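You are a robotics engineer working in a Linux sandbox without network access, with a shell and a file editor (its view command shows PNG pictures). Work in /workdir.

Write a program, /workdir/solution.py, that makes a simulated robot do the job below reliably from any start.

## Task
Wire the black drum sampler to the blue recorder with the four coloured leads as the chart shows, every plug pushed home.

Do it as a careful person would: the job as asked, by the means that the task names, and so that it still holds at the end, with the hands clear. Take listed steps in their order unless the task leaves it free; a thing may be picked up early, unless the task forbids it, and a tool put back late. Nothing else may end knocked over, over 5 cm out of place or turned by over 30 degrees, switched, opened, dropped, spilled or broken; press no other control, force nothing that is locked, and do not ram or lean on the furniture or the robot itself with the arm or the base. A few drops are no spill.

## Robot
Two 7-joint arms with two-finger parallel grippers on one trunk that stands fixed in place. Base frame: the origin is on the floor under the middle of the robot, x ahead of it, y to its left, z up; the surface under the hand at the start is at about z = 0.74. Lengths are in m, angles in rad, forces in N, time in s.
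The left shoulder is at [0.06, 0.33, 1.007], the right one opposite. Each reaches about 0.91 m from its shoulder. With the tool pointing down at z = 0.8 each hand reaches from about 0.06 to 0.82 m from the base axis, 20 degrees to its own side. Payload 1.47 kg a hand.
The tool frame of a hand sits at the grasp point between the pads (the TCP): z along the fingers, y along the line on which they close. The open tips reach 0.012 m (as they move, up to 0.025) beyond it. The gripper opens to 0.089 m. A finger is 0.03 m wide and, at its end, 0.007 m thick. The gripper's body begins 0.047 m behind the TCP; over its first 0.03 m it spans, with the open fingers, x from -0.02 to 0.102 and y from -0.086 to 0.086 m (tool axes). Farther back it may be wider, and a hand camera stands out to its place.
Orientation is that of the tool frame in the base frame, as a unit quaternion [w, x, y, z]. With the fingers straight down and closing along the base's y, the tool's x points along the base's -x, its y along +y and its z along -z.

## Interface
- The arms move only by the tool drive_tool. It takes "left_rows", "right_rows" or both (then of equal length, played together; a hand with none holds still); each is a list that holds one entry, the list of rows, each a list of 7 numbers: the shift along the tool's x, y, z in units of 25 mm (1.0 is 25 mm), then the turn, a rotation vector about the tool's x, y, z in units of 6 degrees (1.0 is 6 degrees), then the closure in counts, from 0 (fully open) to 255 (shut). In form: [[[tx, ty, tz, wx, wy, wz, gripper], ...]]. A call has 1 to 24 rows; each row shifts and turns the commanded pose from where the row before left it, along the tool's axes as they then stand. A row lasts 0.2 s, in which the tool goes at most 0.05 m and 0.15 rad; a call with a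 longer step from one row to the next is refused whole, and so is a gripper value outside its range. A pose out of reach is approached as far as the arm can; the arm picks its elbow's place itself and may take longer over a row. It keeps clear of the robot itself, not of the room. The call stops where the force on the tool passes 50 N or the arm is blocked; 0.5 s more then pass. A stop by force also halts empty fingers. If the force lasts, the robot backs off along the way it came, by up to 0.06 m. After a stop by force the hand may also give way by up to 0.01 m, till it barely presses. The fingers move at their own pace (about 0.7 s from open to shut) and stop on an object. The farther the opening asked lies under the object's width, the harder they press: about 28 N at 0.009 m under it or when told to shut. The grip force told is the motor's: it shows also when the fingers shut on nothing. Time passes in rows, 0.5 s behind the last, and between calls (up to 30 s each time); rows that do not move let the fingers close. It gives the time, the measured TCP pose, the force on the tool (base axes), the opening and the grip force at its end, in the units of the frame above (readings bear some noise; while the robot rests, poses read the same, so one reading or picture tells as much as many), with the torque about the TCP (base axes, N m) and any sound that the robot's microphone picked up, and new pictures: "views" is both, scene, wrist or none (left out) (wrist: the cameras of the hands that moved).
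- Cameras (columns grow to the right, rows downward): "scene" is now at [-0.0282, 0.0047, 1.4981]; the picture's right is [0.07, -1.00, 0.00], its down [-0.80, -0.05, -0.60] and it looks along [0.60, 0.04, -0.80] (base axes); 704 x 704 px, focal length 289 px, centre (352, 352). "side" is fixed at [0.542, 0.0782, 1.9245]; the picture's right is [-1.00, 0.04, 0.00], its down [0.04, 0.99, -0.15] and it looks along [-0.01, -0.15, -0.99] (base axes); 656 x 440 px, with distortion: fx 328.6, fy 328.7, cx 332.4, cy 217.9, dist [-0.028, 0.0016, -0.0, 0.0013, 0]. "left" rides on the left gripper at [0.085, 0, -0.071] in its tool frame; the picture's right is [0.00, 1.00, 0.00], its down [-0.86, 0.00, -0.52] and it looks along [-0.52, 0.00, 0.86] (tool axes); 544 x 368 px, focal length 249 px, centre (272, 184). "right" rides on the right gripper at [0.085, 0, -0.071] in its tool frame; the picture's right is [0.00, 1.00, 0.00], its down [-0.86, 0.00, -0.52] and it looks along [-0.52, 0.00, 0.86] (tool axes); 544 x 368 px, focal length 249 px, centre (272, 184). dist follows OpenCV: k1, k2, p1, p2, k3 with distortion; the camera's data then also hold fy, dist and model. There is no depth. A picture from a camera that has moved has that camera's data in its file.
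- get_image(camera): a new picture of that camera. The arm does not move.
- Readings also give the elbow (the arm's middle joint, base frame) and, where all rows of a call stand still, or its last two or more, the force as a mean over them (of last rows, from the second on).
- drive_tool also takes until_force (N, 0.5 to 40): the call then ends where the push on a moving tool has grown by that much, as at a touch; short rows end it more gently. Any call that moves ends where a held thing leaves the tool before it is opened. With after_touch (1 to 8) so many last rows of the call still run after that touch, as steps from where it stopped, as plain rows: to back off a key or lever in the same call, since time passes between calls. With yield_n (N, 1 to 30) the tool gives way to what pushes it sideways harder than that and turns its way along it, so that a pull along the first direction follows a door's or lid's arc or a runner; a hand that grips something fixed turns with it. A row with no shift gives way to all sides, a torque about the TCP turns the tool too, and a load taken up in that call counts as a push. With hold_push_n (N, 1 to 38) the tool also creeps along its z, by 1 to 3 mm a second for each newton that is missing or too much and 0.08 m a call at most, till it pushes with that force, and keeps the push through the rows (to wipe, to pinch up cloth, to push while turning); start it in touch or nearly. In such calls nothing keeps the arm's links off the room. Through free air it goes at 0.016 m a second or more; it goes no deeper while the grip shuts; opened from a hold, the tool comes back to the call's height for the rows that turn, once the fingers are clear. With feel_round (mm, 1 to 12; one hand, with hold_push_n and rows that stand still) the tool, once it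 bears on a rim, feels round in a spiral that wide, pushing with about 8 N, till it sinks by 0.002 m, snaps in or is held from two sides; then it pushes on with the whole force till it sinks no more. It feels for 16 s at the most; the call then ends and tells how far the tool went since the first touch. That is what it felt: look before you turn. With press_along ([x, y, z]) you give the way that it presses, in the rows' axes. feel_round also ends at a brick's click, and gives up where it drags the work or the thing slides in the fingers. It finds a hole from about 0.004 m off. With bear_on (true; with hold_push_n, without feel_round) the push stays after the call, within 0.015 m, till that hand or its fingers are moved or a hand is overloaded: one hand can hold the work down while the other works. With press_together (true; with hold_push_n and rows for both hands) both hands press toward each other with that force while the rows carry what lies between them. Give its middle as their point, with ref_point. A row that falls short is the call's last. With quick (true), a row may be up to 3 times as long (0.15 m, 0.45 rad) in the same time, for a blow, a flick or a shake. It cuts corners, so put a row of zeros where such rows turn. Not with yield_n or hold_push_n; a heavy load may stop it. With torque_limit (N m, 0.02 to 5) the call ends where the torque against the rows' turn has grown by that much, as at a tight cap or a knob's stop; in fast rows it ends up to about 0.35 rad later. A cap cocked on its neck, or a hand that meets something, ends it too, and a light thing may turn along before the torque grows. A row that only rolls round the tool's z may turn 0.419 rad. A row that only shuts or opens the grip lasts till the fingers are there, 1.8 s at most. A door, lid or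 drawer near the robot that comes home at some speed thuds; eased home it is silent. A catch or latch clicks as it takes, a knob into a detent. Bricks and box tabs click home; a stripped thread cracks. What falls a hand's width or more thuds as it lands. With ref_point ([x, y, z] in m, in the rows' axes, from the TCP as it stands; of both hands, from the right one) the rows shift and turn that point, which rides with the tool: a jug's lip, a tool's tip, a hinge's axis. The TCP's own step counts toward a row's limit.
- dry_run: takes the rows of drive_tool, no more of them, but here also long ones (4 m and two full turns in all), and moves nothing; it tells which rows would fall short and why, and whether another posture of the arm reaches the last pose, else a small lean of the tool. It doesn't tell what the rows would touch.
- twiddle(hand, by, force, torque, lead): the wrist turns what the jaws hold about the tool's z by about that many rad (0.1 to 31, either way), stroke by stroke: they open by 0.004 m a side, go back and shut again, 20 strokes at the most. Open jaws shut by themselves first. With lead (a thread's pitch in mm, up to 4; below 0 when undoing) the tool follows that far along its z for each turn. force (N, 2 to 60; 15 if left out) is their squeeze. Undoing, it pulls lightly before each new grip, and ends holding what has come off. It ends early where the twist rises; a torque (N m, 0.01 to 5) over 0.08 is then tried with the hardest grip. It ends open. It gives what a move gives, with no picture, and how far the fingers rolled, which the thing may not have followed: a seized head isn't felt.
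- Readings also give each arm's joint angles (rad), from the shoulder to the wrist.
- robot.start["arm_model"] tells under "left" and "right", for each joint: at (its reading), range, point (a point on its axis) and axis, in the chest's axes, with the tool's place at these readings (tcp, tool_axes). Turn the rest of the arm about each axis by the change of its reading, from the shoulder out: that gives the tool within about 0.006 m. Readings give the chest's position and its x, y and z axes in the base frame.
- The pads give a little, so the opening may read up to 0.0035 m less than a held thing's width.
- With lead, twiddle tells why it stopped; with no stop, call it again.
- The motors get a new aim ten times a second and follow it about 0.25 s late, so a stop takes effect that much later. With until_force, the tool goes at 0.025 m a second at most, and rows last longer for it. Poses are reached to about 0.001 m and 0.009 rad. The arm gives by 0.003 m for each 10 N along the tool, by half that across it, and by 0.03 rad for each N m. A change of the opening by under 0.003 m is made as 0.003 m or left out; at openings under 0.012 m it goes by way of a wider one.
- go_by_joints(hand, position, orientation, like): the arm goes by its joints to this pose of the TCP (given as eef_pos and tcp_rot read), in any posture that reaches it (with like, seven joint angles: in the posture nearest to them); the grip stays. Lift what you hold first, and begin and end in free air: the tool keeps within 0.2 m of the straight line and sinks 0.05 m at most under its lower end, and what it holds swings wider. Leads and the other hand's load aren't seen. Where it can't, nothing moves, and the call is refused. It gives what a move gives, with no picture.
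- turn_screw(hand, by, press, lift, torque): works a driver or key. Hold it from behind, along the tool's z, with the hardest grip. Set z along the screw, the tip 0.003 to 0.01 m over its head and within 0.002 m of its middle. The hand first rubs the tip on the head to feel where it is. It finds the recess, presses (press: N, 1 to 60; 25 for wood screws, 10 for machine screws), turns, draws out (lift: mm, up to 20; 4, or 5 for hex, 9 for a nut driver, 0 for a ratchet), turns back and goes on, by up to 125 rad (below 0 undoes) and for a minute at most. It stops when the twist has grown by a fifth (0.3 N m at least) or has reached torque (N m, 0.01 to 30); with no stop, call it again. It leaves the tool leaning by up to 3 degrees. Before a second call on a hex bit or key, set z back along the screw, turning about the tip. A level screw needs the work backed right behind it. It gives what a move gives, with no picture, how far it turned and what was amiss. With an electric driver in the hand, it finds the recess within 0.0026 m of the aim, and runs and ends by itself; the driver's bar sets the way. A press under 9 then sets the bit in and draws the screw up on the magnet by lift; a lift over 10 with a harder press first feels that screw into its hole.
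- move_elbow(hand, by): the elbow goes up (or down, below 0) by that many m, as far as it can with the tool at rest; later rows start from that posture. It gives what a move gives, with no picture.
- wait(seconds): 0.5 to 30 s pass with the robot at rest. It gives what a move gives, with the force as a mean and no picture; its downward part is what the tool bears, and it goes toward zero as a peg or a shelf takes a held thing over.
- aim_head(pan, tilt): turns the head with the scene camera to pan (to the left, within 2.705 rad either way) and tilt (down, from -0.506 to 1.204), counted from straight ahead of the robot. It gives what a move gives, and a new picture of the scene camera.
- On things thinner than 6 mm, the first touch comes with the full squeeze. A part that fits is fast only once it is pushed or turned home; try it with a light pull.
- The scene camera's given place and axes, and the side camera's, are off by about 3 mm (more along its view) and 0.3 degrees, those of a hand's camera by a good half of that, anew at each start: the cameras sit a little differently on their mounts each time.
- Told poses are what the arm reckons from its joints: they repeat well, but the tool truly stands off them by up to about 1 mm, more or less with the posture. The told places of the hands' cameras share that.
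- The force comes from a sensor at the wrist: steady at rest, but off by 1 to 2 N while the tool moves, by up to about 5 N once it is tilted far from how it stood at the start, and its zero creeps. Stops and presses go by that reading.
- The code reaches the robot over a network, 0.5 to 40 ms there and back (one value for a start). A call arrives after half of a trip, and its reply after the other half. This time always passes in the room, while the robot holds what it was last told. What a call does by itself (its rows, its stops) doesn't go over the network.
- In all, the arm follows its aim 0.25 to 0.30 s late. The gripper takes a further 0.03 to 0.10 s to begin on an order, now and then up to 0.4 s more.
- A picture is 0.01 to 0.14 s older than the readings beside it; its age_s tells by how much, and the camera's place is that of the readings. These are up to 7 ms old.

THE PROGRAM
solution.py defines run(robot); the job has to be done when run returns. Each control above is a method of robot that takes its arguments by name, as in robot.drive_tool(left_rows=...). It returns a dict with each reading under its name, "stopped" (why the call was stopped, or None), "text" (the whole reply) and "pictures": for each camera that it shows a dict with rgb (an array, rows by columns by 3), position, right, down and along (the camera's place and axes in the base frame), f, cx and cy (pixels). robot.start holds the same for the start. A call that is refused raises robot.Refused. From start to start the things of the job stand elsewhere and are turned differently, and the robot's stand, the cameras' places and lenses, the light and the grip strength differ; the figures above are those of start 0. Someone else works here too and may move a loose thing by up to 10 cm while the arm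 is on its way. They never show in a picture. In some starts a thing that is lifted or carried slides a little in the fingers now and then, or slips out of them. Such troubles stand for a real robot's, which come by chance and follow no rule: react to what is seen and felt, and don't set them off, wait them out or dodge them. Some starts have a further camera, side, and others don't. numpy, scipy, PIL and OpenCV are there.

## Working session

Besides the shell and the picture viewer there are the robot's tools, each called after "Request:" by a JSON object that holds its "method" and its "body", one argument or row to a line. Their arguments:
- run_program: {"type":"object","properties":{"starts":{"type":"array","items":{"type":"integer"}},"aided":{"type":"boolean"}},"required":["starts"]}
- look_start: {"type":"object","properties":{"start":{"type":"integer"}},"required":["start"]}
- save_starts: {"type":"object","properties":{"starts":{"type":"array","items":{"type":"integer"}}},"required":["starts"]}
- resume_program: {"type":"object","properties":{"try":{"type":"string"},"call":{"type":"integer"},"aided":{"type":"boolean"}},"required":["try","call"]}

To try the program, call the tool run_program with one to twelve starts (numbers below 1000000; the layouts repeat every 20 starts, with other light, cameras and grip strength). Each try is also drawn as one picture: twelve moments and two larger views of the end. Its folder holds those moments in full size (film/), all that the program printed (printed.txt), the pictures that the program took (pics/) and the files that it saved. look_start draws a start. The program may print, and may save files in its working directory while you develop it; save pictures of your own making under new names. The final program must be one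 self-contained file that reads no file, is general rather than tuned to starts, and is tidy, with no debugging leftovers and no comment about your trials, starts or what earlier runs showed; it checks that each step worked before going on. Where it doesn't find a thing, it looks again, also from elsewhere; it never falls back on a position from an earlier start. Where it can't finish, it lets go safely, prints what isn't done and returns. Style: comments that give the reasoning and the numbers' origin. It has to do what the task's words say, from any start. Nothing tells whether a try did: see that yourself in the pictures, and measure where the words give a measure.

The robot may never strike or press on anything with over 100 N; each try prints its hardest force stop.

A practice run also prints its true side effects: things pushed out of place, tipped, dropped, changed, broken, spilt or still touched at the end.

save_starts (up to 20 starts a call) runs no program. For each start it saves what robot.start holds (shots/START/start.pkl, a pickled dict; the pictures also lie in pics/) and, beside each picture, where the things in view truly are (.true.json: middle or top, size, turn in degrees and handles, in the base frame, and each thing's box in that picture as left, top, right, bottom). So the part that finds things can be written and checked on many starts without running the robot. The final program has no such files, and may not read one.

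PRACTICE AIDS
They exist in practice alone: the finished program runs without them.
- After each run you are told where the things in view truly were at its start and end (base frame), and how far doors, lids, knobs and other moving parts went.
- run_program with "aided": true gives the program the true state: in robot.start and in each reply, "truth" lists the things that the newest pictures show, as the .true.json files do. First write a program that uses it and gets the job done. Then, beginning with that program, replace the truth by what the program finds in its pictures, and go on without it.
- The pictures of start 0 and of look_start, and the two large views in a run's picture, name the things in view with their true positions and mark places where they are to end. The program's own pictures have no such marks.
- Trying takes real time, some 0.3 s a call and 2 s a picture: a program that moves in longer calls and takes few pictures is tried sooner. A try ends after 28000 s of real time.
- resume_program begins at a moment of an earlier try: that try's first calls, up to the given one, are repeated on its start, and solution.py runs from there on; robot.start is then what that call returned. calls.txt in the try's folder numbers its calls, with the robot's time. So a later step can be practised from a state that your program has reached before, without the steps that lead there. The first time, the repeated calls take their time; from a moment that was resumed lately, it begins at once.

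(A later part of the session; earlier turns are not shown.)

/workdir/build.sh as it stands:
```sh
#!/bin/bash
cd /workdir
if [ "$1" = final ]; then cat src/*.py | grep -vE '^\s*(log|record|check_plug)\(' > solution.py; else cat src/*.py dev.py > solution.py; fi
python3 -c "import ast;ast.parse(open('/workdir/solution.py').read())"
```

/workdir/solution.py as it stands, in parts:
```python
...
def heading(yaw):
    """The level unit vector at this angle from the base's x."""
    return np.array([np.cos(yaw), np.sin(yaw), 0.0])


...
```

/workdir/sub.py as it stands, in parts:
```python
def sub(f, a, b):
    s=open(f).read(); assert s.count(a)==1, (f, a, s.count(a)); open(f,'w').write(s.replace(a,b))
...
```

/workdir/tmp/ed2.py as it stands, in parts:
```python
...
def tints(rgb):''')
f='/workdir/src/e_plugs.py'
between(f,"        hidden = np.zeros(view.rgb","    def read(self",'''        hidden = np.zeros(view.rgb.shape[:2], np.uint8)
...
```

```bash
cd /workdir && sed -i '/self.inward = heading(yaw)/d' src/c_boxes.py && sed -i 's/\btrials = np.array(\[\[\*(seed/poses = np.array([[*(seed/; s/\btrials\b/poses/g' src/e_plugs.py && python3 - <<'E'
from sub import *
e='src/e_plugs.py'
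sub(e,'''            poses = np.array([[*(seed + shift * heading(yaw))[:2], yaw]
                               for yaw''','''            poses = np.array([[*(seed + shift * heading(yaw))[:2], yaw]
                              for yaw''')
sub(e,'''        poses = np.array([(*(point + aside * heading(yaw + np.pi / 2))[:2], yaw + turn)
                           for aside''','''        poses = np.array([(*(point + aside * heading(yaw + np.pi / 2))[:2], yaw + turn)
                          for aside''')
E
./build.sh final && grep -n "inward\|trials" solution.py; sed -n '/def _candidates/,/def ridge/p' solution.py; cp solution.py tmp/final_a.py; md5sum solution.py
```

```text
    def _candidates(self, colour):
        # A 9 mm mean keeps a barrel and loses a cord.
        thick = cv2.blur(cv2.blur(self.layers[colour], (9, 9)), (5, 5))
        alone = thick - cv2.blur(self.layers[colour], (33, 33))
        by_relief = cv2.dilate(self.layers["dark"], np.ones((65, 65))) > 0.6
        peaks = (alone == ndimage.maximum_filter(alone, 13)) & (alone > 0.2) & by_relief
        for seed in self.grid[peaks][np.argsort(-alone[peaks])[:40]]:
            poses = np.array([[*(seed + shift * heading(yaw))[:2], yaw]
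                              for yaw in np.arange(0, 2 * np.pi, np.pi / 18) for shift in np.arange(-4, 5) * 0.003])
            scores = self.likeness(colour, poses)
            if scores.max() > 0.6 * PLUG_SCORE:
                pose = self.centred(colour, poses[scores.argmax()])
                score = self.likeness(colour, pose)[0]
                # Centring goes astray where part of the plug is hidden.
                pose = pose if score > 0.6 * scores.max() else poses[scores.argmax()]
                if max(score, scores.max()) > PLUG_SCORE:
                    yield Plug(colour, np.array([*pose[:2], PLUG_Z]), pose[2], self, max(score, scores.max()))

    def ridge(self, colour, poses, along):
783528539b4f6f3681eebbf0f4967956  solution.py
```

Request:
{"method": "run_program", "body": {
  "starts": [60,61,64,65,66,67,68,69,71,74,76,77]
}}

```text
start 60: the program ran to its end; ended at 656 s after 392 calls; force stops 0; side effects: none; picture: runs/030_start60/film.png
truly, at the start (base frame, m): red lead middle [0.407, 0.349, 0.743]; red plug middle [0.52, 0.443, 0.747], turned -61.0 degrees; red plug middle [0.547, 0.395, 0.747], turned -61.0 degrees; yellow lead middle [0.619, -0.226, 0.743]; yellow plug middle [0.767, -0.251, 0.747], turned -125.0 degrees; yellow plug middle [0.735, -0.296, 0.747], turned -125.0 degrees; green lead middle [0.478, 0.213, 0.743]; green plug middle [0.604, 0.289, 0.747], turned -70.0 degrees; green plug middle [0.624, 0.237, 0.747], turned -70.0 degrees; white lead middle [0.573, -0.373, 0.743]; white plug middle [0.72, -0.386, 0.747], turned -106.0 degrees; white plug middle [0.705, -0.44, 0.747], turned -106.0 degrees; black pickup middle [0.466, -0.66, 0.755], turned -90.0 degrees; gold pickup middle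 [0.466, -0.75, 0.755], turned -90.0 degrees; pickup ring middle [0.576, -0.66, 0.744], turned -90.0 degrees; pickup ring middle [0.576, -0.75, 0.744], turned -90.0 degrees
truly, at the end (base frame, m): red lead middle [0.492, 0.025, 0.769]; red plug middle [0.583, -0.125, 0.785], turned -91.0 degrees; red plug middle [0.583, 0.165, 0.785], turned -90.0 degrees; yellow lead middle [0.462, 0.039, 0.761]; yellow plug middle [0.583, -0.045, 0.785], turned -90.0 degrees; yellow plug middle [0.583, 0.125, 0.785], turned -90.0 degrees; green lead middle [0.526, -0.051, 0.768]; green plug middle [0.583, 0.085, 0.785], turned -90.0 degrees; green plug middle [0.583, -0.165, 0.785], turned -90.0 degrees; white lead middle [0.456, -0.02, 0.766]; white plug middle [0.583, -0.085, 0.785], turned -90.0 degrees; white plug middle [0.583, 0.045, 0.785], turned -89.0 degrees; black pickup middle [0.466, -0.66, 0.755], turned -90.0 degrees; gold pickup middle [0.466, -0.75, 0.755], turned -90.0 degrees; pickup ring middle [0.576, -0.66, 0.744], turned -90.0 degrees; pickup ring middle [0.576, -0.75, 0.744], turned -90.0 degrees

start 61: the program ran to its end; ended at 607 s after 367 calls; force stops 0; side effects: none; picture: runs/030_start61/film.png
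truly, at the start (base frame, m): red lead middle [0.562, 0.445, 0.743]; red plug middle [0.709, 0.438, 0.747], turned -104.0 degrees; red plug middle [0.696, 0.384, 0.747], turned -104.0 degrees; yellow lead middle [0.586, -0.217, 0.743]; yellow plug middle [0.732, -0.234, 0.747], turned -107.0 degrees; yellow plug middle [0.716, -0.287, 0.747], turned -107.0 degrees; green lead middle [0.515, 0.208, 0.743]; green plug middle [0.645, 0.277, 0.747], turned -73.0 degrees; green plug middle [0.662, 0.223, 0.747], turned -73.0 degrees; white lead middle [0.67, -0.337, 0.743]; white plug middle [0.812, -0.376, 0.747], turned -116.0 degrees; white plug middle [0.787, -0.426, 0.747], turned -116.0 degrees; black pickup middle [0.516, -0.66, 0.755], turned -90.0 degrees; gold pickup middle [0.516, -0.75, 0.755], turned -90.0 degrees; pickup ring middle [0.626, -0.66, 0.744], turned -90.0 degrees; pickup ring middle [0.626, -0.75, 0.744], turned -90.0 degrees
truly, at the end (base frame, m): red lead middle [0.542, 0.021, 0.768]; red plug middle [0.633, -0.125, 0.785], turned -90.0 degrees; red plug middle [0.633, 0.165, 0.785], turned -90.0 degrees; yellow lead middle [0.583, 0.073, 0.759]; yellow plug middle [0.633, 0.125, 0.785], turned -90.0 degrees; yellow plug middle [0.633, -0.045, 0.785], turned -90.0 degrees; green lead middle [0.581, -0.053, 0.768]; green plug middle [0.633, 0.085, 0.785], turned -90.0 degrees; green plug middle [0.633, -0.165, 0.785], turned -90.0 degrees; white lead middle [0.506, -0.019, 0.766]; white plug middle [0.633, -0.085, 0.785], turned -90.0 degrees; white plug middle [0.633, 0.045, 0.785], turned -90.0 degrees; black pickup middle [0.516, -0.66, 0.755], turned -90.0 degrees; gold pickup middle [0.516, -0.75, 0.755], turned -90.0 degrees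; pickup ring middle [0.626, -0.66, 0.744], turned -90.0 degrees; pickup ring middle [0.626, -0.75, 0.744], turned -90.0 degrees

start 64: the program ran to its end; ended at 613 s after 379 calls; force stops 0; side effects: none; picture: runs/030_start64/film.png
truly, at the start (base frame, m): red lead middle [0.418, 0.379, 0.743]; red plug middle [0.564, 0.397, 0.747], turned -94.0 degrees; red plug middle [0.56, 0.341, 0.747], turned -94.0 degrees; yellow lead middle [0.569, -0.245, 0.743]; yellow plug middle [0.711, -0.209, 0.747], turned -87.0 degrees; yellow plug middle [0.715, -0.264, 0.747], turned -87.0 degrees; green lead middle [0.389, 0.275, 0.743]; green plug middle [0.535, 0.291, 0.747], turned -95.0 degrees; green plug middle [0.531, 0.235, 0.747], turned -95.0 degrees; white lead middle [0.454, -0.363, 0.743]; white plug middle [0.598, -0.396, 0.747], turned -114.0 degrees; white plug middle [0.575, -0.447, 0.747], turned -114.0 degrees
truly, at the end (base frame, m): red lead middle [0.451, 0.023, 0.766]; red plug middle [0.533, -0.125, 0.785], turned -91.0 degrees; red plug middle [0.533, 0.165, 0.785], turned -89.0 degrees; yellow lead middle [0.471, 0.072, 0.765]; yellow plug middle [0.533, 0.125, 0.785], turned -90.0 degrees; yellow plug middle [0.533, -0.045, 0.785], turned -90.0 degrees; green lead middle [0.434, -0.042, 0.763]; green plug middle [0.533, -0.165, 0.785], turned -91.0 degrees; green plug middle [0.533, 0.085, 0.785], turned -89.0 degrees; white lead middle [0.406, -0.018, 0.765]; white plug middle [0.532, -0.085, 0.785], turned -90.0 degrees; white plug middle [0.533, 0.045, 0.785], turned -89.0 degrees; black pickup middle [0.416, -0.66, 0.755], turned -90.0 degrees; pickup ring middle [0.526, -0.66, 0.744], turned -90.0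 degrees; gold pickup middle [0.416, -0.75, 0.755], turned -90.0 degrees; pickup ring middle [0.526, -0.75, 0.744], turned -90.0 degrees
truly, parts that move: second window handle turns from 0 (shut) to 90 (open) degrees: 0 at the start, 0 to 0 on the way, 0 at the end

start 65: the program ran to its end; ended at 818 s after 465 calls; force stops 0; side effects: none; picture: runs/030_start65/film.png
truly, at the start (base frame, m): red lead middle [0.535, 0.355, 0.743]; red plug middle [0.666, 0.422, 0.747], turned -74.0 degrees; red plug middle [0.682, 0.368, 0.747], turned -74.0 degrees; yellow lead middle [0.465, -0.303, 0.744]; yellow plug middle [0.604, -0.242, 0.747], turned -76.0 degrees; yellow plug middle [0.607, -0.299, 0.747], turned -75.0 degrees; green lead middle [0.361, 0.278, 0.743]; green plug middle [0.502, 0.319, 0.747], turned -81.0 degrees; green plug middle [0.508, 0.261, 0.747], turned -86.0 degrees; white lead middle [0.396, -0.378, 0.743]; white plug middle [0.534, -0.36, 0.747], turned -97.0 degrees; white plug middle [0.546, -0.412, 0.747], turned -95.0 degrees; wiring chart middle [0.773, 0.107, 0.873], turned -91.0 degrees
truly, at the end (base frame, m): red lead middle [0.423, 0.02, 0.775]; red plug middle [0.533, -0.125, 0.785], turned -90.0 degrees; red plug middle [0.533, 0.165, 0.785], turned -90.0 degrees; yellow lead middle [0.424, 0.01, 0.761]; yellow plug middle [0.533, -0.045, 0.785], turned -90.0 degrees; yellow plug middle [0.533, 0.125, 0.785], turned -89.0 degrees; green lead middle [0.435, -0.041, 0.761]; green plug middle [0.533, -0.165, 0.785], turned -90.0 degrees; green plug middle [0.533, 0.085, 0.785], turned -90.0 degrees; white lead middle [0.41, -0.03, 0.778]; white plug middle [0.533, 0.045, 0.785], turned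 90.0 degrees; white plug middle [0.533, -0.085, 0.785], turned -90.0 degrees; black pickup middle [0.416, -0.66, 0.755], turned -90.0 degrees; pickup ring middle [0.526, -0.66, 0.744], turned -90.0 degrees; gold pickup middle [0.416, -0.75, 0.755], turned -90.0 degrees; pickup ring middle [0.526, -0.75, 0.744], turned -90.0 degrees
truly, parts that move: second window handle turns from 0 (shut) to 90 (open) degrees: 0 at the start, 0 to 0 on the way, 0 at the end
yellow lead: the right hand did not get where it should: stopped in row 2 (right hand): the force on the tool changed by as much as was asked; the commanded pose now lies on the row's line, as far along as the tool got; trying again

start 66: the program ran to its end; ended at 580 s after 355 calls; force stops 0; side effects: none; picture: runs/030_start66/film.png
truly, at the start (base frame, m): red lead middle [0.406, 0.223, 0.743]; red plug middle [0.534, 0.297, 0.747], turned -71.0 degrees; red plug middle [0.552, 0.244, 0.747], turned -71.0 degrees; yellow lead middle [0.469, -0.363, 0.743]; yellow plug middle [0.616, -0.356, 0.747], turned -98.0 degrees; yellow plug middle [0.608, -0.411, 0.747], turned -98.0 degrees; green lead middle [0.381, 0.127, 0.743]; green plug middle [0.513, 0.193, 0.747], turned -74.0 degrees; green plug middle [0.528, 0.139, 0.747], turned -74.0 degrees; white lead middle [0.387, -0.576, 0.743]; white plug middle [0.507, -0.491, 0.747], turned -65.0 degrees; white plug middle [0.53, -0.542, 0.747], turned -65.0 degrees; wiring chart middle [0.728, 0.025, 0.873], turned -90.0 degrees
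truly, at the end (base frame, m): red lead middle [0.382, -0.074, 0.772]; red plug middle [0.483, -0.225, 0.785], turned -90.0 degrees; red plug middle [0.483, 0.065, 0.785], turned -90.0 degrees; yellow lead middle [0.366, -0.061, 0.759]; yellow plug middle [0.483, -0.145, 0.785], turned -90.0 degrees; yellow plug middle [0.483, 0.025, 0.785], turned -90.0 degrees; green lead middle [0.429, -0.152, 0.767]; green plug middle [0.483, -0.015, 0.785], turned -90.0 degrees; green plug middle [0.483, -0.265, 0.785], turned -90.0 degrees; white lead middle [0.356, -0.119, 0.768]; white plug middle [0.483, -0.185, 0.785], turned -90.0 degrees; white plug middle [0.483, -0.055, 0.785], turned -90.0 degrees; black pickup middle [0.366, -0.76, 0.755], turned -90.0 degrees; pickup ring middle [0.476, -0.76, 0.744], turned -90.0 degrees; gold pickup middle [0.366, -0.85, 0.755], turned -90.0 degrees; tailpiece middle [0.596, -0.79, 0.746], turned -90.0 degrees
truly, parts that move: second window handle turns from 0 (shut) to 90 (open) degrees: 0 at the start, 0 to 0 on the way, 0 at the end

start 67: the program ran to its end; ended at 1767 s after 1259 calls; force stops 0; side effects: none; picture: runs/030_start67/film.png
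truly, at the start (base frame, m): red lead middle [0.585, 0.25, 0.744]; red plug middle [0.703, 0.338, 0.747], turned -64.0 degrees; red plug middle [0.728, 0.288, 0.747], turned -64.0 degrees; yellow lead middle [0.457, -0.369, 0.744]; yellow plug middle [0.597, -0.328, 0.747], turned -85.0 degrees; yellow plug middle [0.604, -0.383, 0.747], turned -85.0 degrees; green lead middle [0.459, 0.21, 0.743]; green plug middle [0.604, 0.185, 0.747], turned -111.0 degrees; green plug middle [0.584, 0.132, 0.747], turned -111.0 degrees; white lead middle [0.591, -0.405, 0.743]; white plug middle [0.738, -0.414, 0.747], turned -105.0 degrees; white plug middle [0.724, -0.468, 0.747], turned -105.0 degrees
truly, at the end (base frame, m): red lead middle [0.398, 0.143, 0.723]; red plug middle [0.331, 0.205, 0.53], turned 15.0 degrees; red plug middle [0.583, 0.065, 0.785], turned -89.0 degrees; yellow lead middle [0.533, -0.028, 0.759]; yellow plug middle [0.583, 0.025, 0.785], turned -90.0 degrees; yellow plug middle [0.583, -0.145, 0.785], turned -90.0 degrees; green lead middle [0.544, -0.08, 0.777]; green plug middle [0.583, -0.264, 0.785], turned -91.0 degrees; green plug middle [0.583, -0.015, 0.785], turned -90.0 degrees; white lead middle [0.456, -0.12, 0.763]; white plug middle [0.583, -0.185, 0.785], turned -90.0 degrees; white plug middle [0.583, -0.055, 0.785], turned -90.0 degrees; black pickup middle [0.466, -0.76, 0.755], turned -90.0 degrees; pickup ring middle [0.576, -0.76, 0.744], turned -90.0 degrees; gold pickup middle [0.466, -0.85, 0.755], turned -90.0 degrees; pickup ring middle [0.576, -0.85, 0.744], turned -90.0 degrees
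green lead: the pin did not find the jack; trying again
yellow lead: the fingers did not get down to the table; trying again
red lead: no way was found to take the plug; trying again
red lead: no way was found to take the plug; trying again
red lead: no way was found to take the plug; trying again
red lead: no way was found to take the plug; trying again
red lead: no way was found to take the plug; trying again
Not done: the red lead is not in the recorder.

start 68: the program ran to its end; ended at 971 s after 593 calls; force stops 0; side effects: none; picture: runs/030_start68/film.png
truly, at the start (base frame, m): red lead middle [0.302, 0.34, 0.742]; red plug middle [0.446, 0.37, 0.747], turned -89.0 degrees; red plug middle [0.447, 0.315, 0.747], turned -89.0 degrees; yellow lead middle [0.548, -0.321, 0.743]; yellow plug middle [0.643, -0.209, 0.747], turned -52.0 degrees; yellow plug middle [0.678, -0.253, 0.747], turned -52.0 degrees; green lead middle [0.415, 0.359, 0.744]; green plug middle [0.557, 0.385, 0.747], turned -87.0 degrees; green plug middle [0.56, 0.329, 0.747], turned -87.0 degrees; white lead middle [0.378, -0.402, 0.743]; white plug middle [0.48, -0.295, 0.747], turned -55.0 degrees; white plug middle [0.512, -0.341, 0.747], turned -54.0 degrees; wiring chart middle [0.734, 0.189, 0.873], turned -90.0 degrees
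truly, at the end (base frame, m): red lead middle [0.384, 0.067, 0.778]; red plug middle [0.483, 0.215, 0.785], turned -90.0 degrees; red plug middle [0.483, -0.075, 0.785], turned 90.0 degrees; yellow lead middle [0.359, 0.063, 0.772]; yellow plug middle [0.483, 0.005, 0.785], turned -90.0 degrees; yellow plug middle [0.483, 0.175, 0.785], turned -89.0 degrees; green lead middle [0.373, 0.024, 0.769]; green plug middle [0.483, -0.115, 0.785], turned -91.0 degrees; green plug middle [0.483, 0.135, 0.785], turned -90.0 degrees; white lead middle [0.352, 0.028, 0.772]; white plug middle [0.483, -0.035, 0.785], turned -90.0 degrees; white plug middle [0.483, 0.095, 0.785], turned -90.0 degrees; black pickup middle [0.366, -0.61, 0.755], turned -90.0 degrees; pickup ring middle [0.476, -0.61, 0.744], turned -90.0 degrees; gold pickup middle [0.366, -0.7, 0.755], turned -90.0 degrees; pickup ring middle [0.476, -0.7, 0.744], turned -90.0 degrees
truly, parts that move: second window handle turns from 0 (shut) to 90 (open) degrees: 0 at the start, 0 to 0 on the way, 0 at the end
red lead: the fingers shut on nothing; trying again
red lead: the fingers did not get down to the table; trying again
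red lead: the left hand did not get where it should: stopped in row 2 (left hand): the force on the tool changed by as much as was asked; the commanded pose now lies on the row's line, as far along as the tool got; trying again
red lead: the left hand did not get where it should: stopped in row 2 (left hand): the force on the tool changed by as much as was asked; the commanded pose now lies on the row's line, as far along as the tool got; trying again
red lead: the left hand did not get where it should: stopped in row 2 (left hand): the force on the tool changed by as much as was asked; the commanded pose now lies on the row's line, as far along as the tool got; trying again
red lead: the left hand did not get where it should: stopped in row 2 (left hand): the force on the tool changed by as much as was asked; the commanded pose now lies on the row's line, as far along as the tool got; trying again

start 69: the program ran to its end; ended at 567 s after 340 calls; force stops 0; side effects: none; picture: runs/030_start69/film.png
truly, at the start (base frame, m): red lead middle [0.58, 0.457, 0.743]; red plug middle [0.722, 0.496, 0.747], turned -85.0 degrees; red plug middle [0.727, 0.44, 0.747], turned -85.0 degrees; yellow lead middle [0.379, -0.12, 0.742]; yellow plug middle [0.52, -0.081, 0.747], turned -85.0 degrees; yellow plug middle [0.525, -0.136, 0.747], turned -85.0 degrees; green lead middle [0.449, 0.375, 0.743]; green plug middle [0.591, 0.338, 0.747], turned -115.0 degrees; green plug middle [0.568, 0.288, 0.747], turned -115.0 degrees; white lead middle [0.453, -0.396, 0.743]; white plug middle [0.586, -0.333, 0.747], turned -75.0 degrees; white plug middle [0.6, -0.387, 0.747], turned -75.0 degrees
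truly, at the end (base frame, m): red lead middle [0.474, 0.071, 0.778]; red plug middle [0.583, -0.075, 0.785], turned -90.0 degrees; red plug middle [0.583, 0.215, 0.785], turned -90.0 degrees; yellow lead middle [0.467, 0.09, 0.759]; yellow plug middle [0.583, 0.005, 0.785], turned -90.0 degrees; yellow plug middle [0.583, 0.175, 0.785], turned -90.0 degrees; green lead middle [0.48, 0.009, 0.765]; green plug middle [0.583, -0.115, 0.785], turned -91.0 degrees; green plug middle [0.583, 0.135, 0.785], turned -89.0 degrees; white lead middle [0.456, 0.03, 0.763]; white plug middle [0.583, -0.035, 0.785], turned -90.0 degrees; white plug middle [0.583, 0.095, 0.785], turned -90.0 degrees; black pickup middle [0.466, -0.61, 0.755], turned -90.0 degrees; gold pickup middle [0.466, -0.7, 0.755], turned -90.0 degrees; pickup ring middle [0.576, -0.61, 0.744], turned -90.0 degrees; pickup ring middle [0.576, -0.7, 0.744], turned -90.0 degrees

start 71: the program ran to its end; ended at 597 s after 351 calls; force stops 0; side effects: none; picture: runs/030_start71/film.png
truly, at the start (base frame, m): red lead middle [0.513, 0.471, 0.743]; red plug middle [0.658, 0.494, 0.747], turned -92.0 degrees; red plug middle [0.656, 0.438, 0.747], turned -92.0 degrees; yellow lead middle [0.495, -0.269, 0.743]; yellow plug middle [0.625, -0.2, 0.747], turned -73.0 degrees; yellow plug middle [0.641, -0.254, 0.747], turned -73.0 degrees; green lead middle [0.308, 0.365, 0.743]; green plug middle [0.451, 0.33, 0.747], turned -114.0 degrees; green plug middle [0.428, 0.28, 0.747], turned -114.0 degrees; white lead middle [0.482, -0.386, 0.743]; white plug middle [0.615, -0.324, 0.747], turned -76.0 degrees; white plug middle [0.629, -0.378, 0.747], turned -76.0 degrees
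truly, at the end (base frame, m): red lead middle [0.372, 0.073, 0.778]; red plug middle [0.483, -0.075, 0.785], turned -91.0 degrees; red plug middle [0.483, 0.215, 0.785], turned -90.0 degrees; yellow lead middle [0.366, 0.089, 0.761]; yellow plug middle [0.483, 0.005, 0.785], turned -90.0 degrees; yellow plug middle [0.483, 0.175, 0.785], turned -90.0 degrees; green lead middle [0.383, 0.009, 0.763]; green plug middle [0.483, -0.115, 0.785], turned -91.0 degrees; green plug middle [0.483, 0.135, 0.785], turned -89.0 degrees; white lead middle [0.356, 0.03, 0.763]; white plug middle [0.483, -0.035, 0.785], turned -90.0 degrees; white plug middle [0.483, 0.095, 0.785], turned -90.0 degrees; black pickup middle [0.366, -0.61, 0.755], turned -90.0 degrees; pickup ring middle [0.476, -0.61, 0.744], turned -90.0 degrees; gold pickup middle [0.366, -0.7, 0.755], turned -90.0 degrees; pickup ring middle [0.476, -0.7, 0.744], turned -90.0 degrees
truly, parts that move: second window handle turns from 0 (shut) to 90 (open) degrees: 0 at the start, 0 to 0 on the way, 0 at the end

start 74: the program ran to its end; ended at 611 s after 377 calls; force stops 0; side effects: none; picture: runs/030_start74/film.png
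truly, at the start (base frame, m): red lead middle [0.518, 0.545, 0.743]; red plug middle [0.665, 0.555, 0.747], turned -97.0 degrees; red plug middle [0.658, 0.5, 0.747], turned -97.0 degrees; yellow lead middle [0.387, -0.122, 0.743]; yellow plug middle [0.533, -0.109, 0.747], turned -96.0 degrees; yellow plug middle [0.528, -0.164, 0.747], turned -96.0 degrees; green lead middle [0.366, 0.285, 0.743]; green plug middle [0.482, 0.376, 0.747], turned -63.0 degrees; green plug middle [0.508, 0.326, 0.747], turned -63.0 degrees; white lead middle [0.456, -0.285, 0.743]; white plug middle [0.6, -0.255, 0.747], turned -89.0 degrees; white plug middle [0.601, -0.311, 0.747], turned -89.0 degrees; wiring chart middle [0.774, 0.206, 0.873], turned -89.0 degrees
truly, at the end (base frame, m): red lead middle [0.424, 0.121, 0.774]; red plug middle [0.533, -0.025, 0.785], turned -90.0 degrees; red plug middle [0.533, 0.265, 0.785], turned -90.0 degrees; yellow lead middle [0.482, 0.158, 0.763]; yellow plug middle [0.533, 0.225, 0.785], turned -90.0 degrees; yellow plug middle [0.533, 0.055, 0.785], turned -91.0 degrees; green lead middle [0.435, 0.057, 0.763]; green plug middle [0.533, -0.065, 0.785], turned -91.0 degrees; green plug middle [0.533, 0.185, 0.785], turned -90.0 degrees; white lead middle [0.406, 0.079, 0.764]; white plug middle [0.533, 0.015, 0.785], turned -90.0 degrees; white plug middle [0.533, 0.145, 0.785], turned -90.0 degrees; black pickup middle [0.416, -0.56, 0.755], turned -90.0 degrees; gold pickup middle [0.416, -0.65, 0.755], turned -90.0 degrees; pickup ring middle [0.526, -0.56, 0.744], turned -90.0 degrees; pickup ring middle [0.526, -0.65, 0.744], turned -90.0 degrees
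truly, parts that move: second window handle turns from 0 (shut) to 90 (open) degrees: 0 at the start, 0 to 0 on the way, 0 at the end

start 76: the program ran to its end; ended at 568 s after 345 calls; force stops 0; side effects: none; picture: runs/030_start76/film.png
truly, at the start (base frame, m): red lead middle [0.424, 0.391, 0.743]; red plug middle [0.562, 0.444, 0.747], turned -80.0 degrees; red plug middle [0.572, 0.389, 0.747], turned -80.0 degrees; yellow lead middle [0.438, -0.202, 0.743]; yellow plug middle [0.58, -0.242, 0.747], turned -116.0 degrees; yellow plug middle [0.555, -0.292, 0.747], turned -116.0 degrees; green lead middle [0.497, 0.269, 0.743]; green plug middle [0.644, 0.278, 0.747], turned -97.0 degrees; green plug middle [0.637, 0.223, 0.747], turned -97.0 degrees; white lead middle [0.476, -0.357, 0.743]; white plug middle [0.619, -0.39, 0.747], turned -114.0 degrees; white plug middle [0.597, -0.441, 0.747], turned -114.0 degrees
truly, at the end (base frame, m): red lead middle [0.481, 0.025, 0.774]; red plug middle [0.583, -0.125, 0.785], turned -90.0 degrees; red plug middle [0.583, 0.165, 0.785], turned -90.0 degrees; yellow lead middle [0.466, 0.039, 0.759]; yellow plug middle [0.583, -0.045, 0.785], turned -90.0 degrees; yellow plug middle [0.583, 0.125, 0.785], turned -90.0 degrees; green lead middle [0.511, -0.05, 0.774]; green plug middle [0.583, 0.085, 0.785], turned -90.0 degrees; green plug middle [0.583, -0.165, 0.785], turned -90.0 degrees; white lead middle [0.456, -0.016, 0.774]; white plug middle [0.583, -0.085, 0.785], turned -90.0 degrees; white plug middle [0.583, 0.045, 0.785], turned -89.0 degrees; black pickup middle [0.466, -0.66, 0.755], turned -90.0 degrees; gold pickup middle [0.466, -0.75, 0.755], turned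 -90.0 degrees; pickup ring middle [0.576, -0.66, 0.744], turned -90.0 degrees; pickup ring middle [0.576, -0.75, 0.744], turned -90.0 degrees

start 77: the program ran to its end; ended at 592 s after 356 calls; force stops 0; side effects: none; picture: runs/030_start77/film.png
truly, at the start (base frame, m): red lead middle [0.439, 0.316, 0.743]; red plug middle [0.585, 0.336, 0.747], turned -93.0 degrees; red plug middle [0.582, 0.281, 0.747], turned -93.0 degrees; yellow lead middle [0.375, -0.315, 0.743]; yellow plug middle [0.514, -0.362, 0.747], turned -119.0 degrees; yellow plug middle [0.487, -0.411, 0.747], turned -119.0 degrees; green lead middle [0.341, 0.189, 0.742]; green plug middle [0.482, 0.147, 0.747], turned -117.0 degrees; green plug middle [0.457, 0.098, 0.747], turned -117.0 degrees; white lead middle [0.501, -0.448, 0.743]; white plug middle [0.651, -0.439, 0.747], turned -117.0 degrees; white plug middle [0.626, -0.488, 0.747], turned -117.0 degrees
truly, at the end (base frame, m): red lead middle [0.44, -0.074, 0.77]; red plug middle [0.533, -0.225, 0.785], turned -90.0 degrees; red plug middle [0.533, 0.065, 0.785], turned -90.0 degrees; yellow lead middle [0.416, -0.061, 0.758]; yellow plug middle [0.533, -0.145, 0.785], turned -90.0 degrees; yellow plug middle [0.533, 0.025, 0.785], turned -90.0 degrees; green lead middle [0.433, -0.141, 0.762]; green plug middle [0.533, -0.265, 0.785], turned -90.0 degrees; green plug middle [0.533, -0.015, 0.785], turned -89.0 degrees; white lead middle [0.406, -0.117, 0.765]; white plug middle [0.533, -0.185, 0.785], turned -90.0 degrees; white plug middle [0.533, -0.055, 0.785], turned -90.0 degrees; black pickup middle [0.416, -0.76, 0.755], turned -90.0 degrees; pickup ring middle [0.526, -0.76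, 0.744], turned -90.0 degrees; gold pickup middle [0.416, -0.85, 0.755], turned -90.0 degrees; pickup ring middle [0.526, -0.85, 0.744], turned -90.0 degrees
truly, parts that move: second window handle turns from 0 (shut) to 90 (open) degrees: 0 at the start, 0 to 0 on the way, 0 at the end
```

```bash
cd /workdir; md5sum solution.py; awk '$4=="get_image"{printf "%s:%s ", $1, int($2)}' runs/030_start67/calls.txt | cut -c1-700
```

```text
783528539b4f6f3681eebbf0f4967956  solution.py
8:15 11:17 16:25 19:27 22:30 26:34 29:36 35:44 38:47 43:56 61:86 83:112 86:116 103:142 106:145 122:190 150:262 153:265 170:291 173:293 189:340 217:373 220:375 223:378 226:380 229:384 243:405 264:431 267:433 270:435 273:439 276:441 279:444 284:453 287:456 290:458 293:461 296:464 301:473 304:475 307:477 310:482 313:484 316:487 321:495 324:498 327:501 330:503 333:506 338:515 341:518 358:565 361:568 364:571 367:573 370:575 373:578 378:587 381:590 384:593 387:596 390:598 395:604 398:607 401:609 404:611 407:614 410:617 415:626 418:628 421:631 424:634 427:637 432:645 435:648 452:682 455:684 458:687 461:689 464:692 467:696 472:706 475:708 478:711 481:714 484:716 489:723 492:725 495:728 498:731 501:7
```

View /workdir/runs/030_start67/film.png

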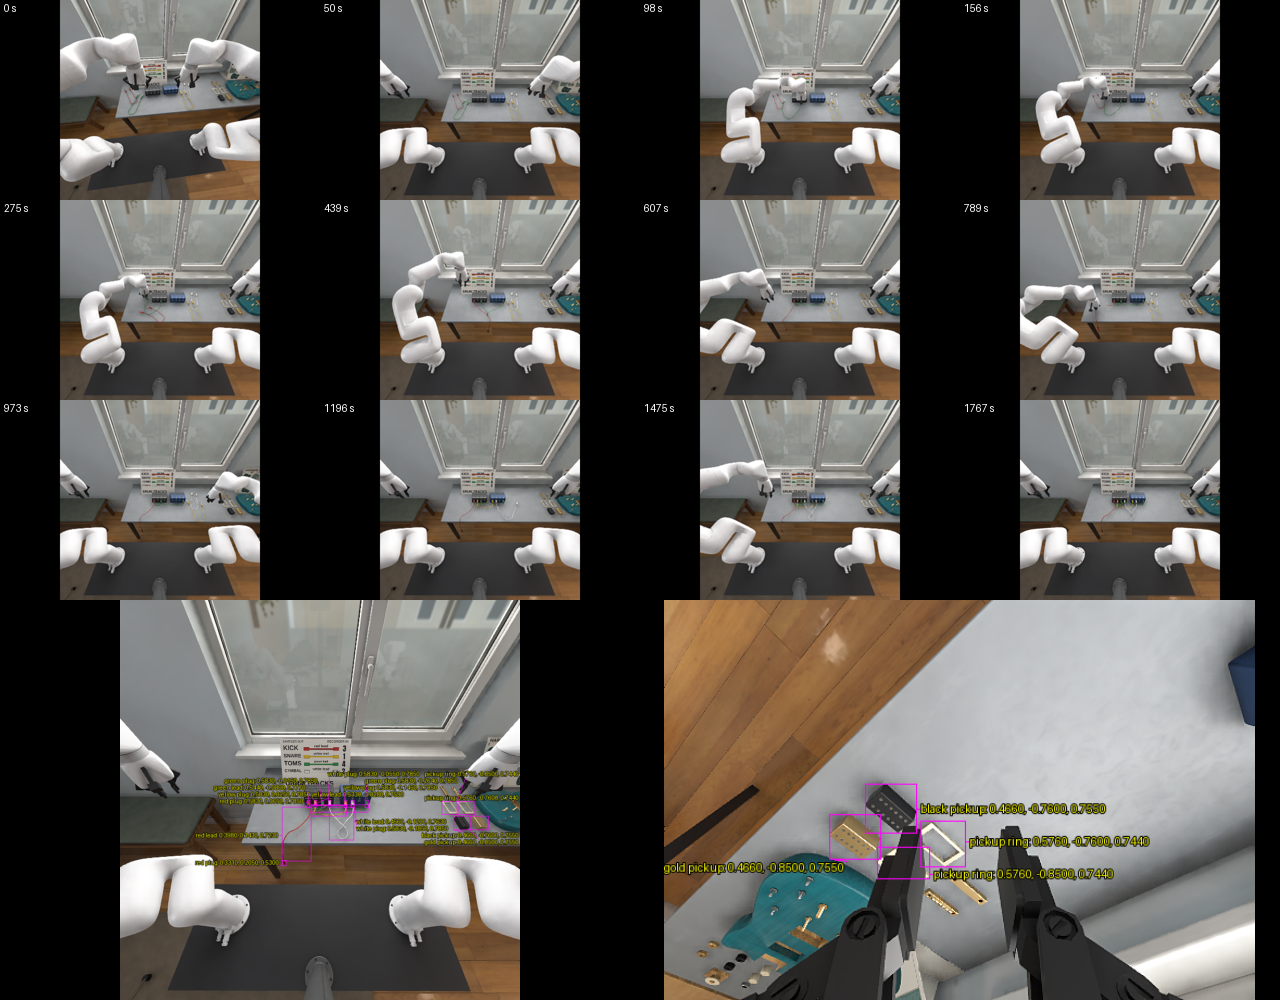

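```bash
cd /workdir && python3 pic.py 030_start67 tmp/m.png 4 0.62 34 56 112 116 142 145 190 262 265 291 293 340 373 384 405 431 518 565 648 682
```

```text
(no output)
```

View /workdir/tmp/m.png

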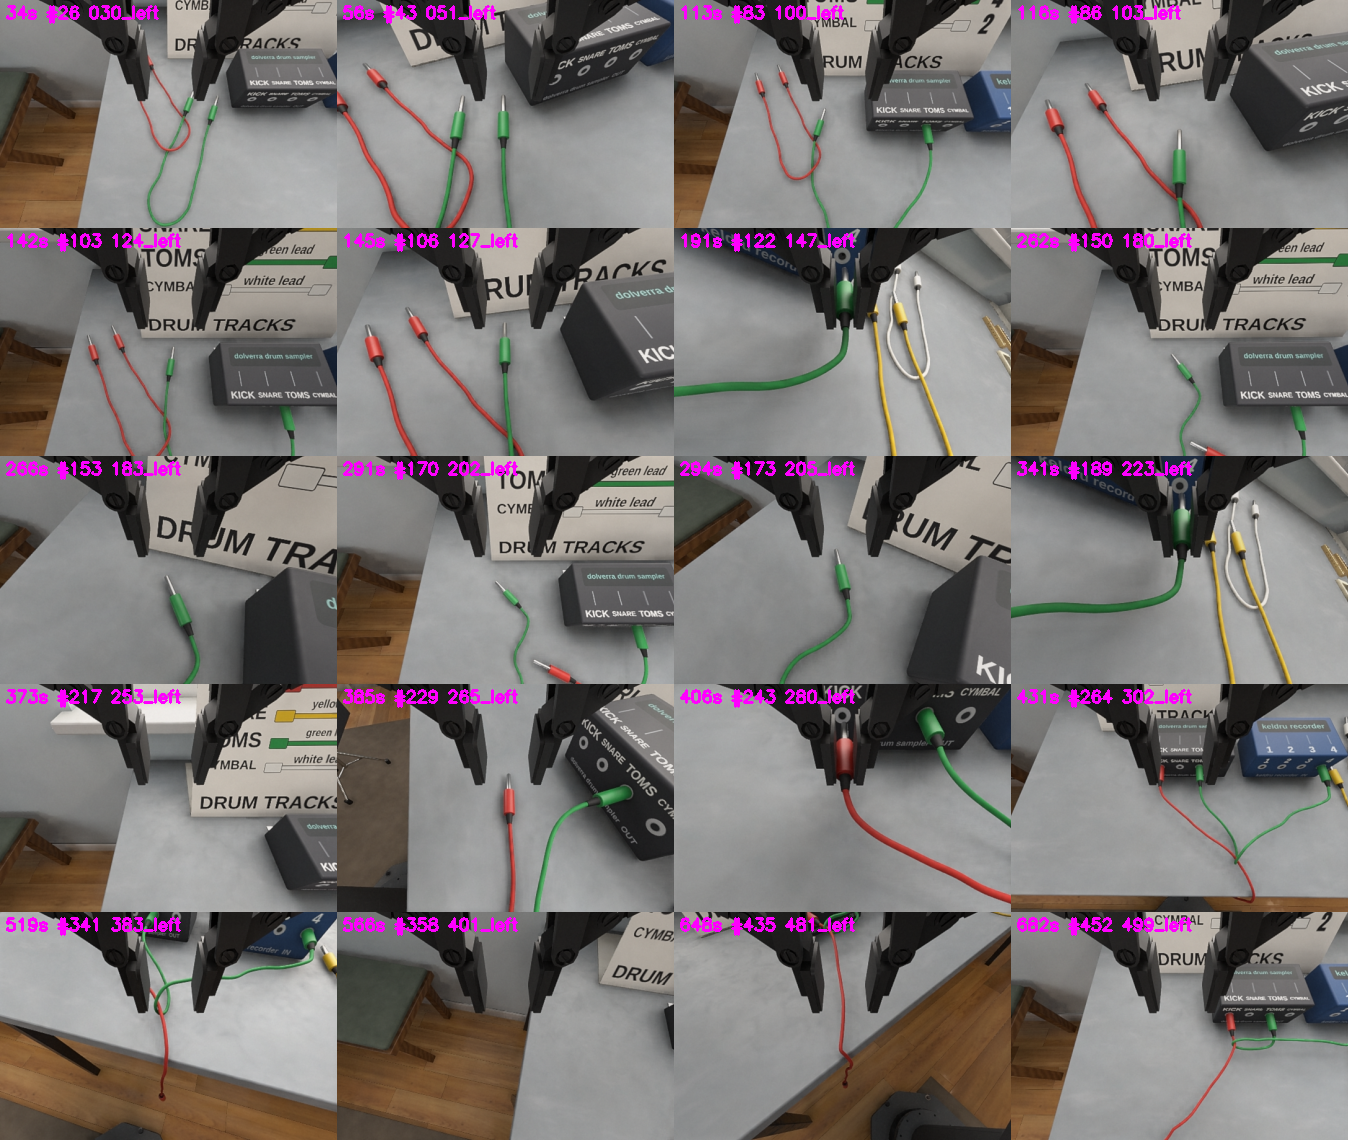

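```bash
cd /workdir && md5sum solution.py tmp/final_a.py && wc -l solution.py && ls runs | tail -30 && ls src && python3 -m py_compile solution.py && echo compiled && grep -nE "open\(|pickle|truth|np\.load|imread|imwrite|\.save\(" solution.py
```

```text
783528539b4f6f3681eebbf0f4967956  solution.py
783528539b4f6f3681eebbf0f4967956  tmp/final_a.py
1628 solution.py
025_start53
025_start55
025_start58
025_start59
026_start1
026_start11
026_start14
026_start16
026_start17
026_start5
026_start6
026_start9
027_start1
027_start14
027_start6
027_start9
028_start6
029_start5
030_start60
030_start61
030_start64
030_start65
030_start66
030_start67
030_start68
030_start69
030_start71
030_start74
030_start76
030_start77
a_head.py
b_view.py
c_boxes.py
d_shapes.py
e_plugs.py
e_view_in_hand.py
f_hand.py
g_plan.py
h_job.py
compiled
```

```bash
cd /workdir && for d in runs/030*; do echo "== $d"; ls $d | tr '\n' ' '; echo; cat $d/printed.txt | tail -12; done
```

```text
== runs/030_start60
calls.txt film film.png pics printed.txt solution.py 
== runs/030_start61
calls.txt film film.png pics printed.txt solution.py 
== runs/030_start64
calls.txt film film.png pics printed.txt solution.py 
== runs/030_start65
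calls.txt film film.png pics printed.txt solution.py 
yellow lead: the right hand did not get where it should: stopped in row 2 (right hand): the force on the tool changed by as much as was asked; the commanded pose now lies on the row's line, as far along as the tool got; trying again
== runs/030_start66
calls.txt film film.png pics printed.txt solution.py 
== runs/030_start67
calls.txt film film.png pics printed.txt solution.py 
green lead: the pin did not find the jack; trying again
yellow lead: the fingers did not get down to the table; trying again
red lead: no way was found to take the plug; trying again
red lead: no way was found to take the plug; trying again
red lead: no way was found to take the plug; trying again
red lead: no way was found to take the plug; trying again
red lead: no way was found to take the plug; trying again
Not done: the red lead is not in the recorder.
== runs/030_start68
calls.txt film film.png pics printed.txt solution.py 
red lead: the fingers shut on nothing; trying again
red lead: the fingers did not get down to the table; trying again
red lead: the left hand did not get where it should: stopped in row 2 (left hand): the force on the tool changed by as much as was asked; the commanded pose now lies on the row's line, as far along as the tool got; trying again
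red lead: the left hand did not get where it should: stopped in row 2 (left hand): the force on the tool changed by as much as was asked; the commanded pose now lies on the row's line, as far along as the tool got; trying again
red lead: the left hand did not get where it should: stopped in row 2 (left hand): the force on the tool changed by as much as was asked; the commanded pose now lies on the row's line, as far along as the tool got; trying again
red lead: the left hand did not get where it should: stopped in row 2 (left hand): the force on the tool changed by as much as was asked; the commanded pose now lies on the row's line, as far along as the tool got; trying again
== runs/030_start69
calls.txt film film.png pics printed.txt solution.py 
== runs/030_start71
calls.txt film film.png pics printed.txt solution.py 
== runs/030_start74
calls.txt film film.png pics printed.txt solution.py 
== runs/030_start76
calls.txt film film.png pics printed.txt solution.py 
== runs/030_start77
calls.txt film film.png pics printed.txt solution.py 
```

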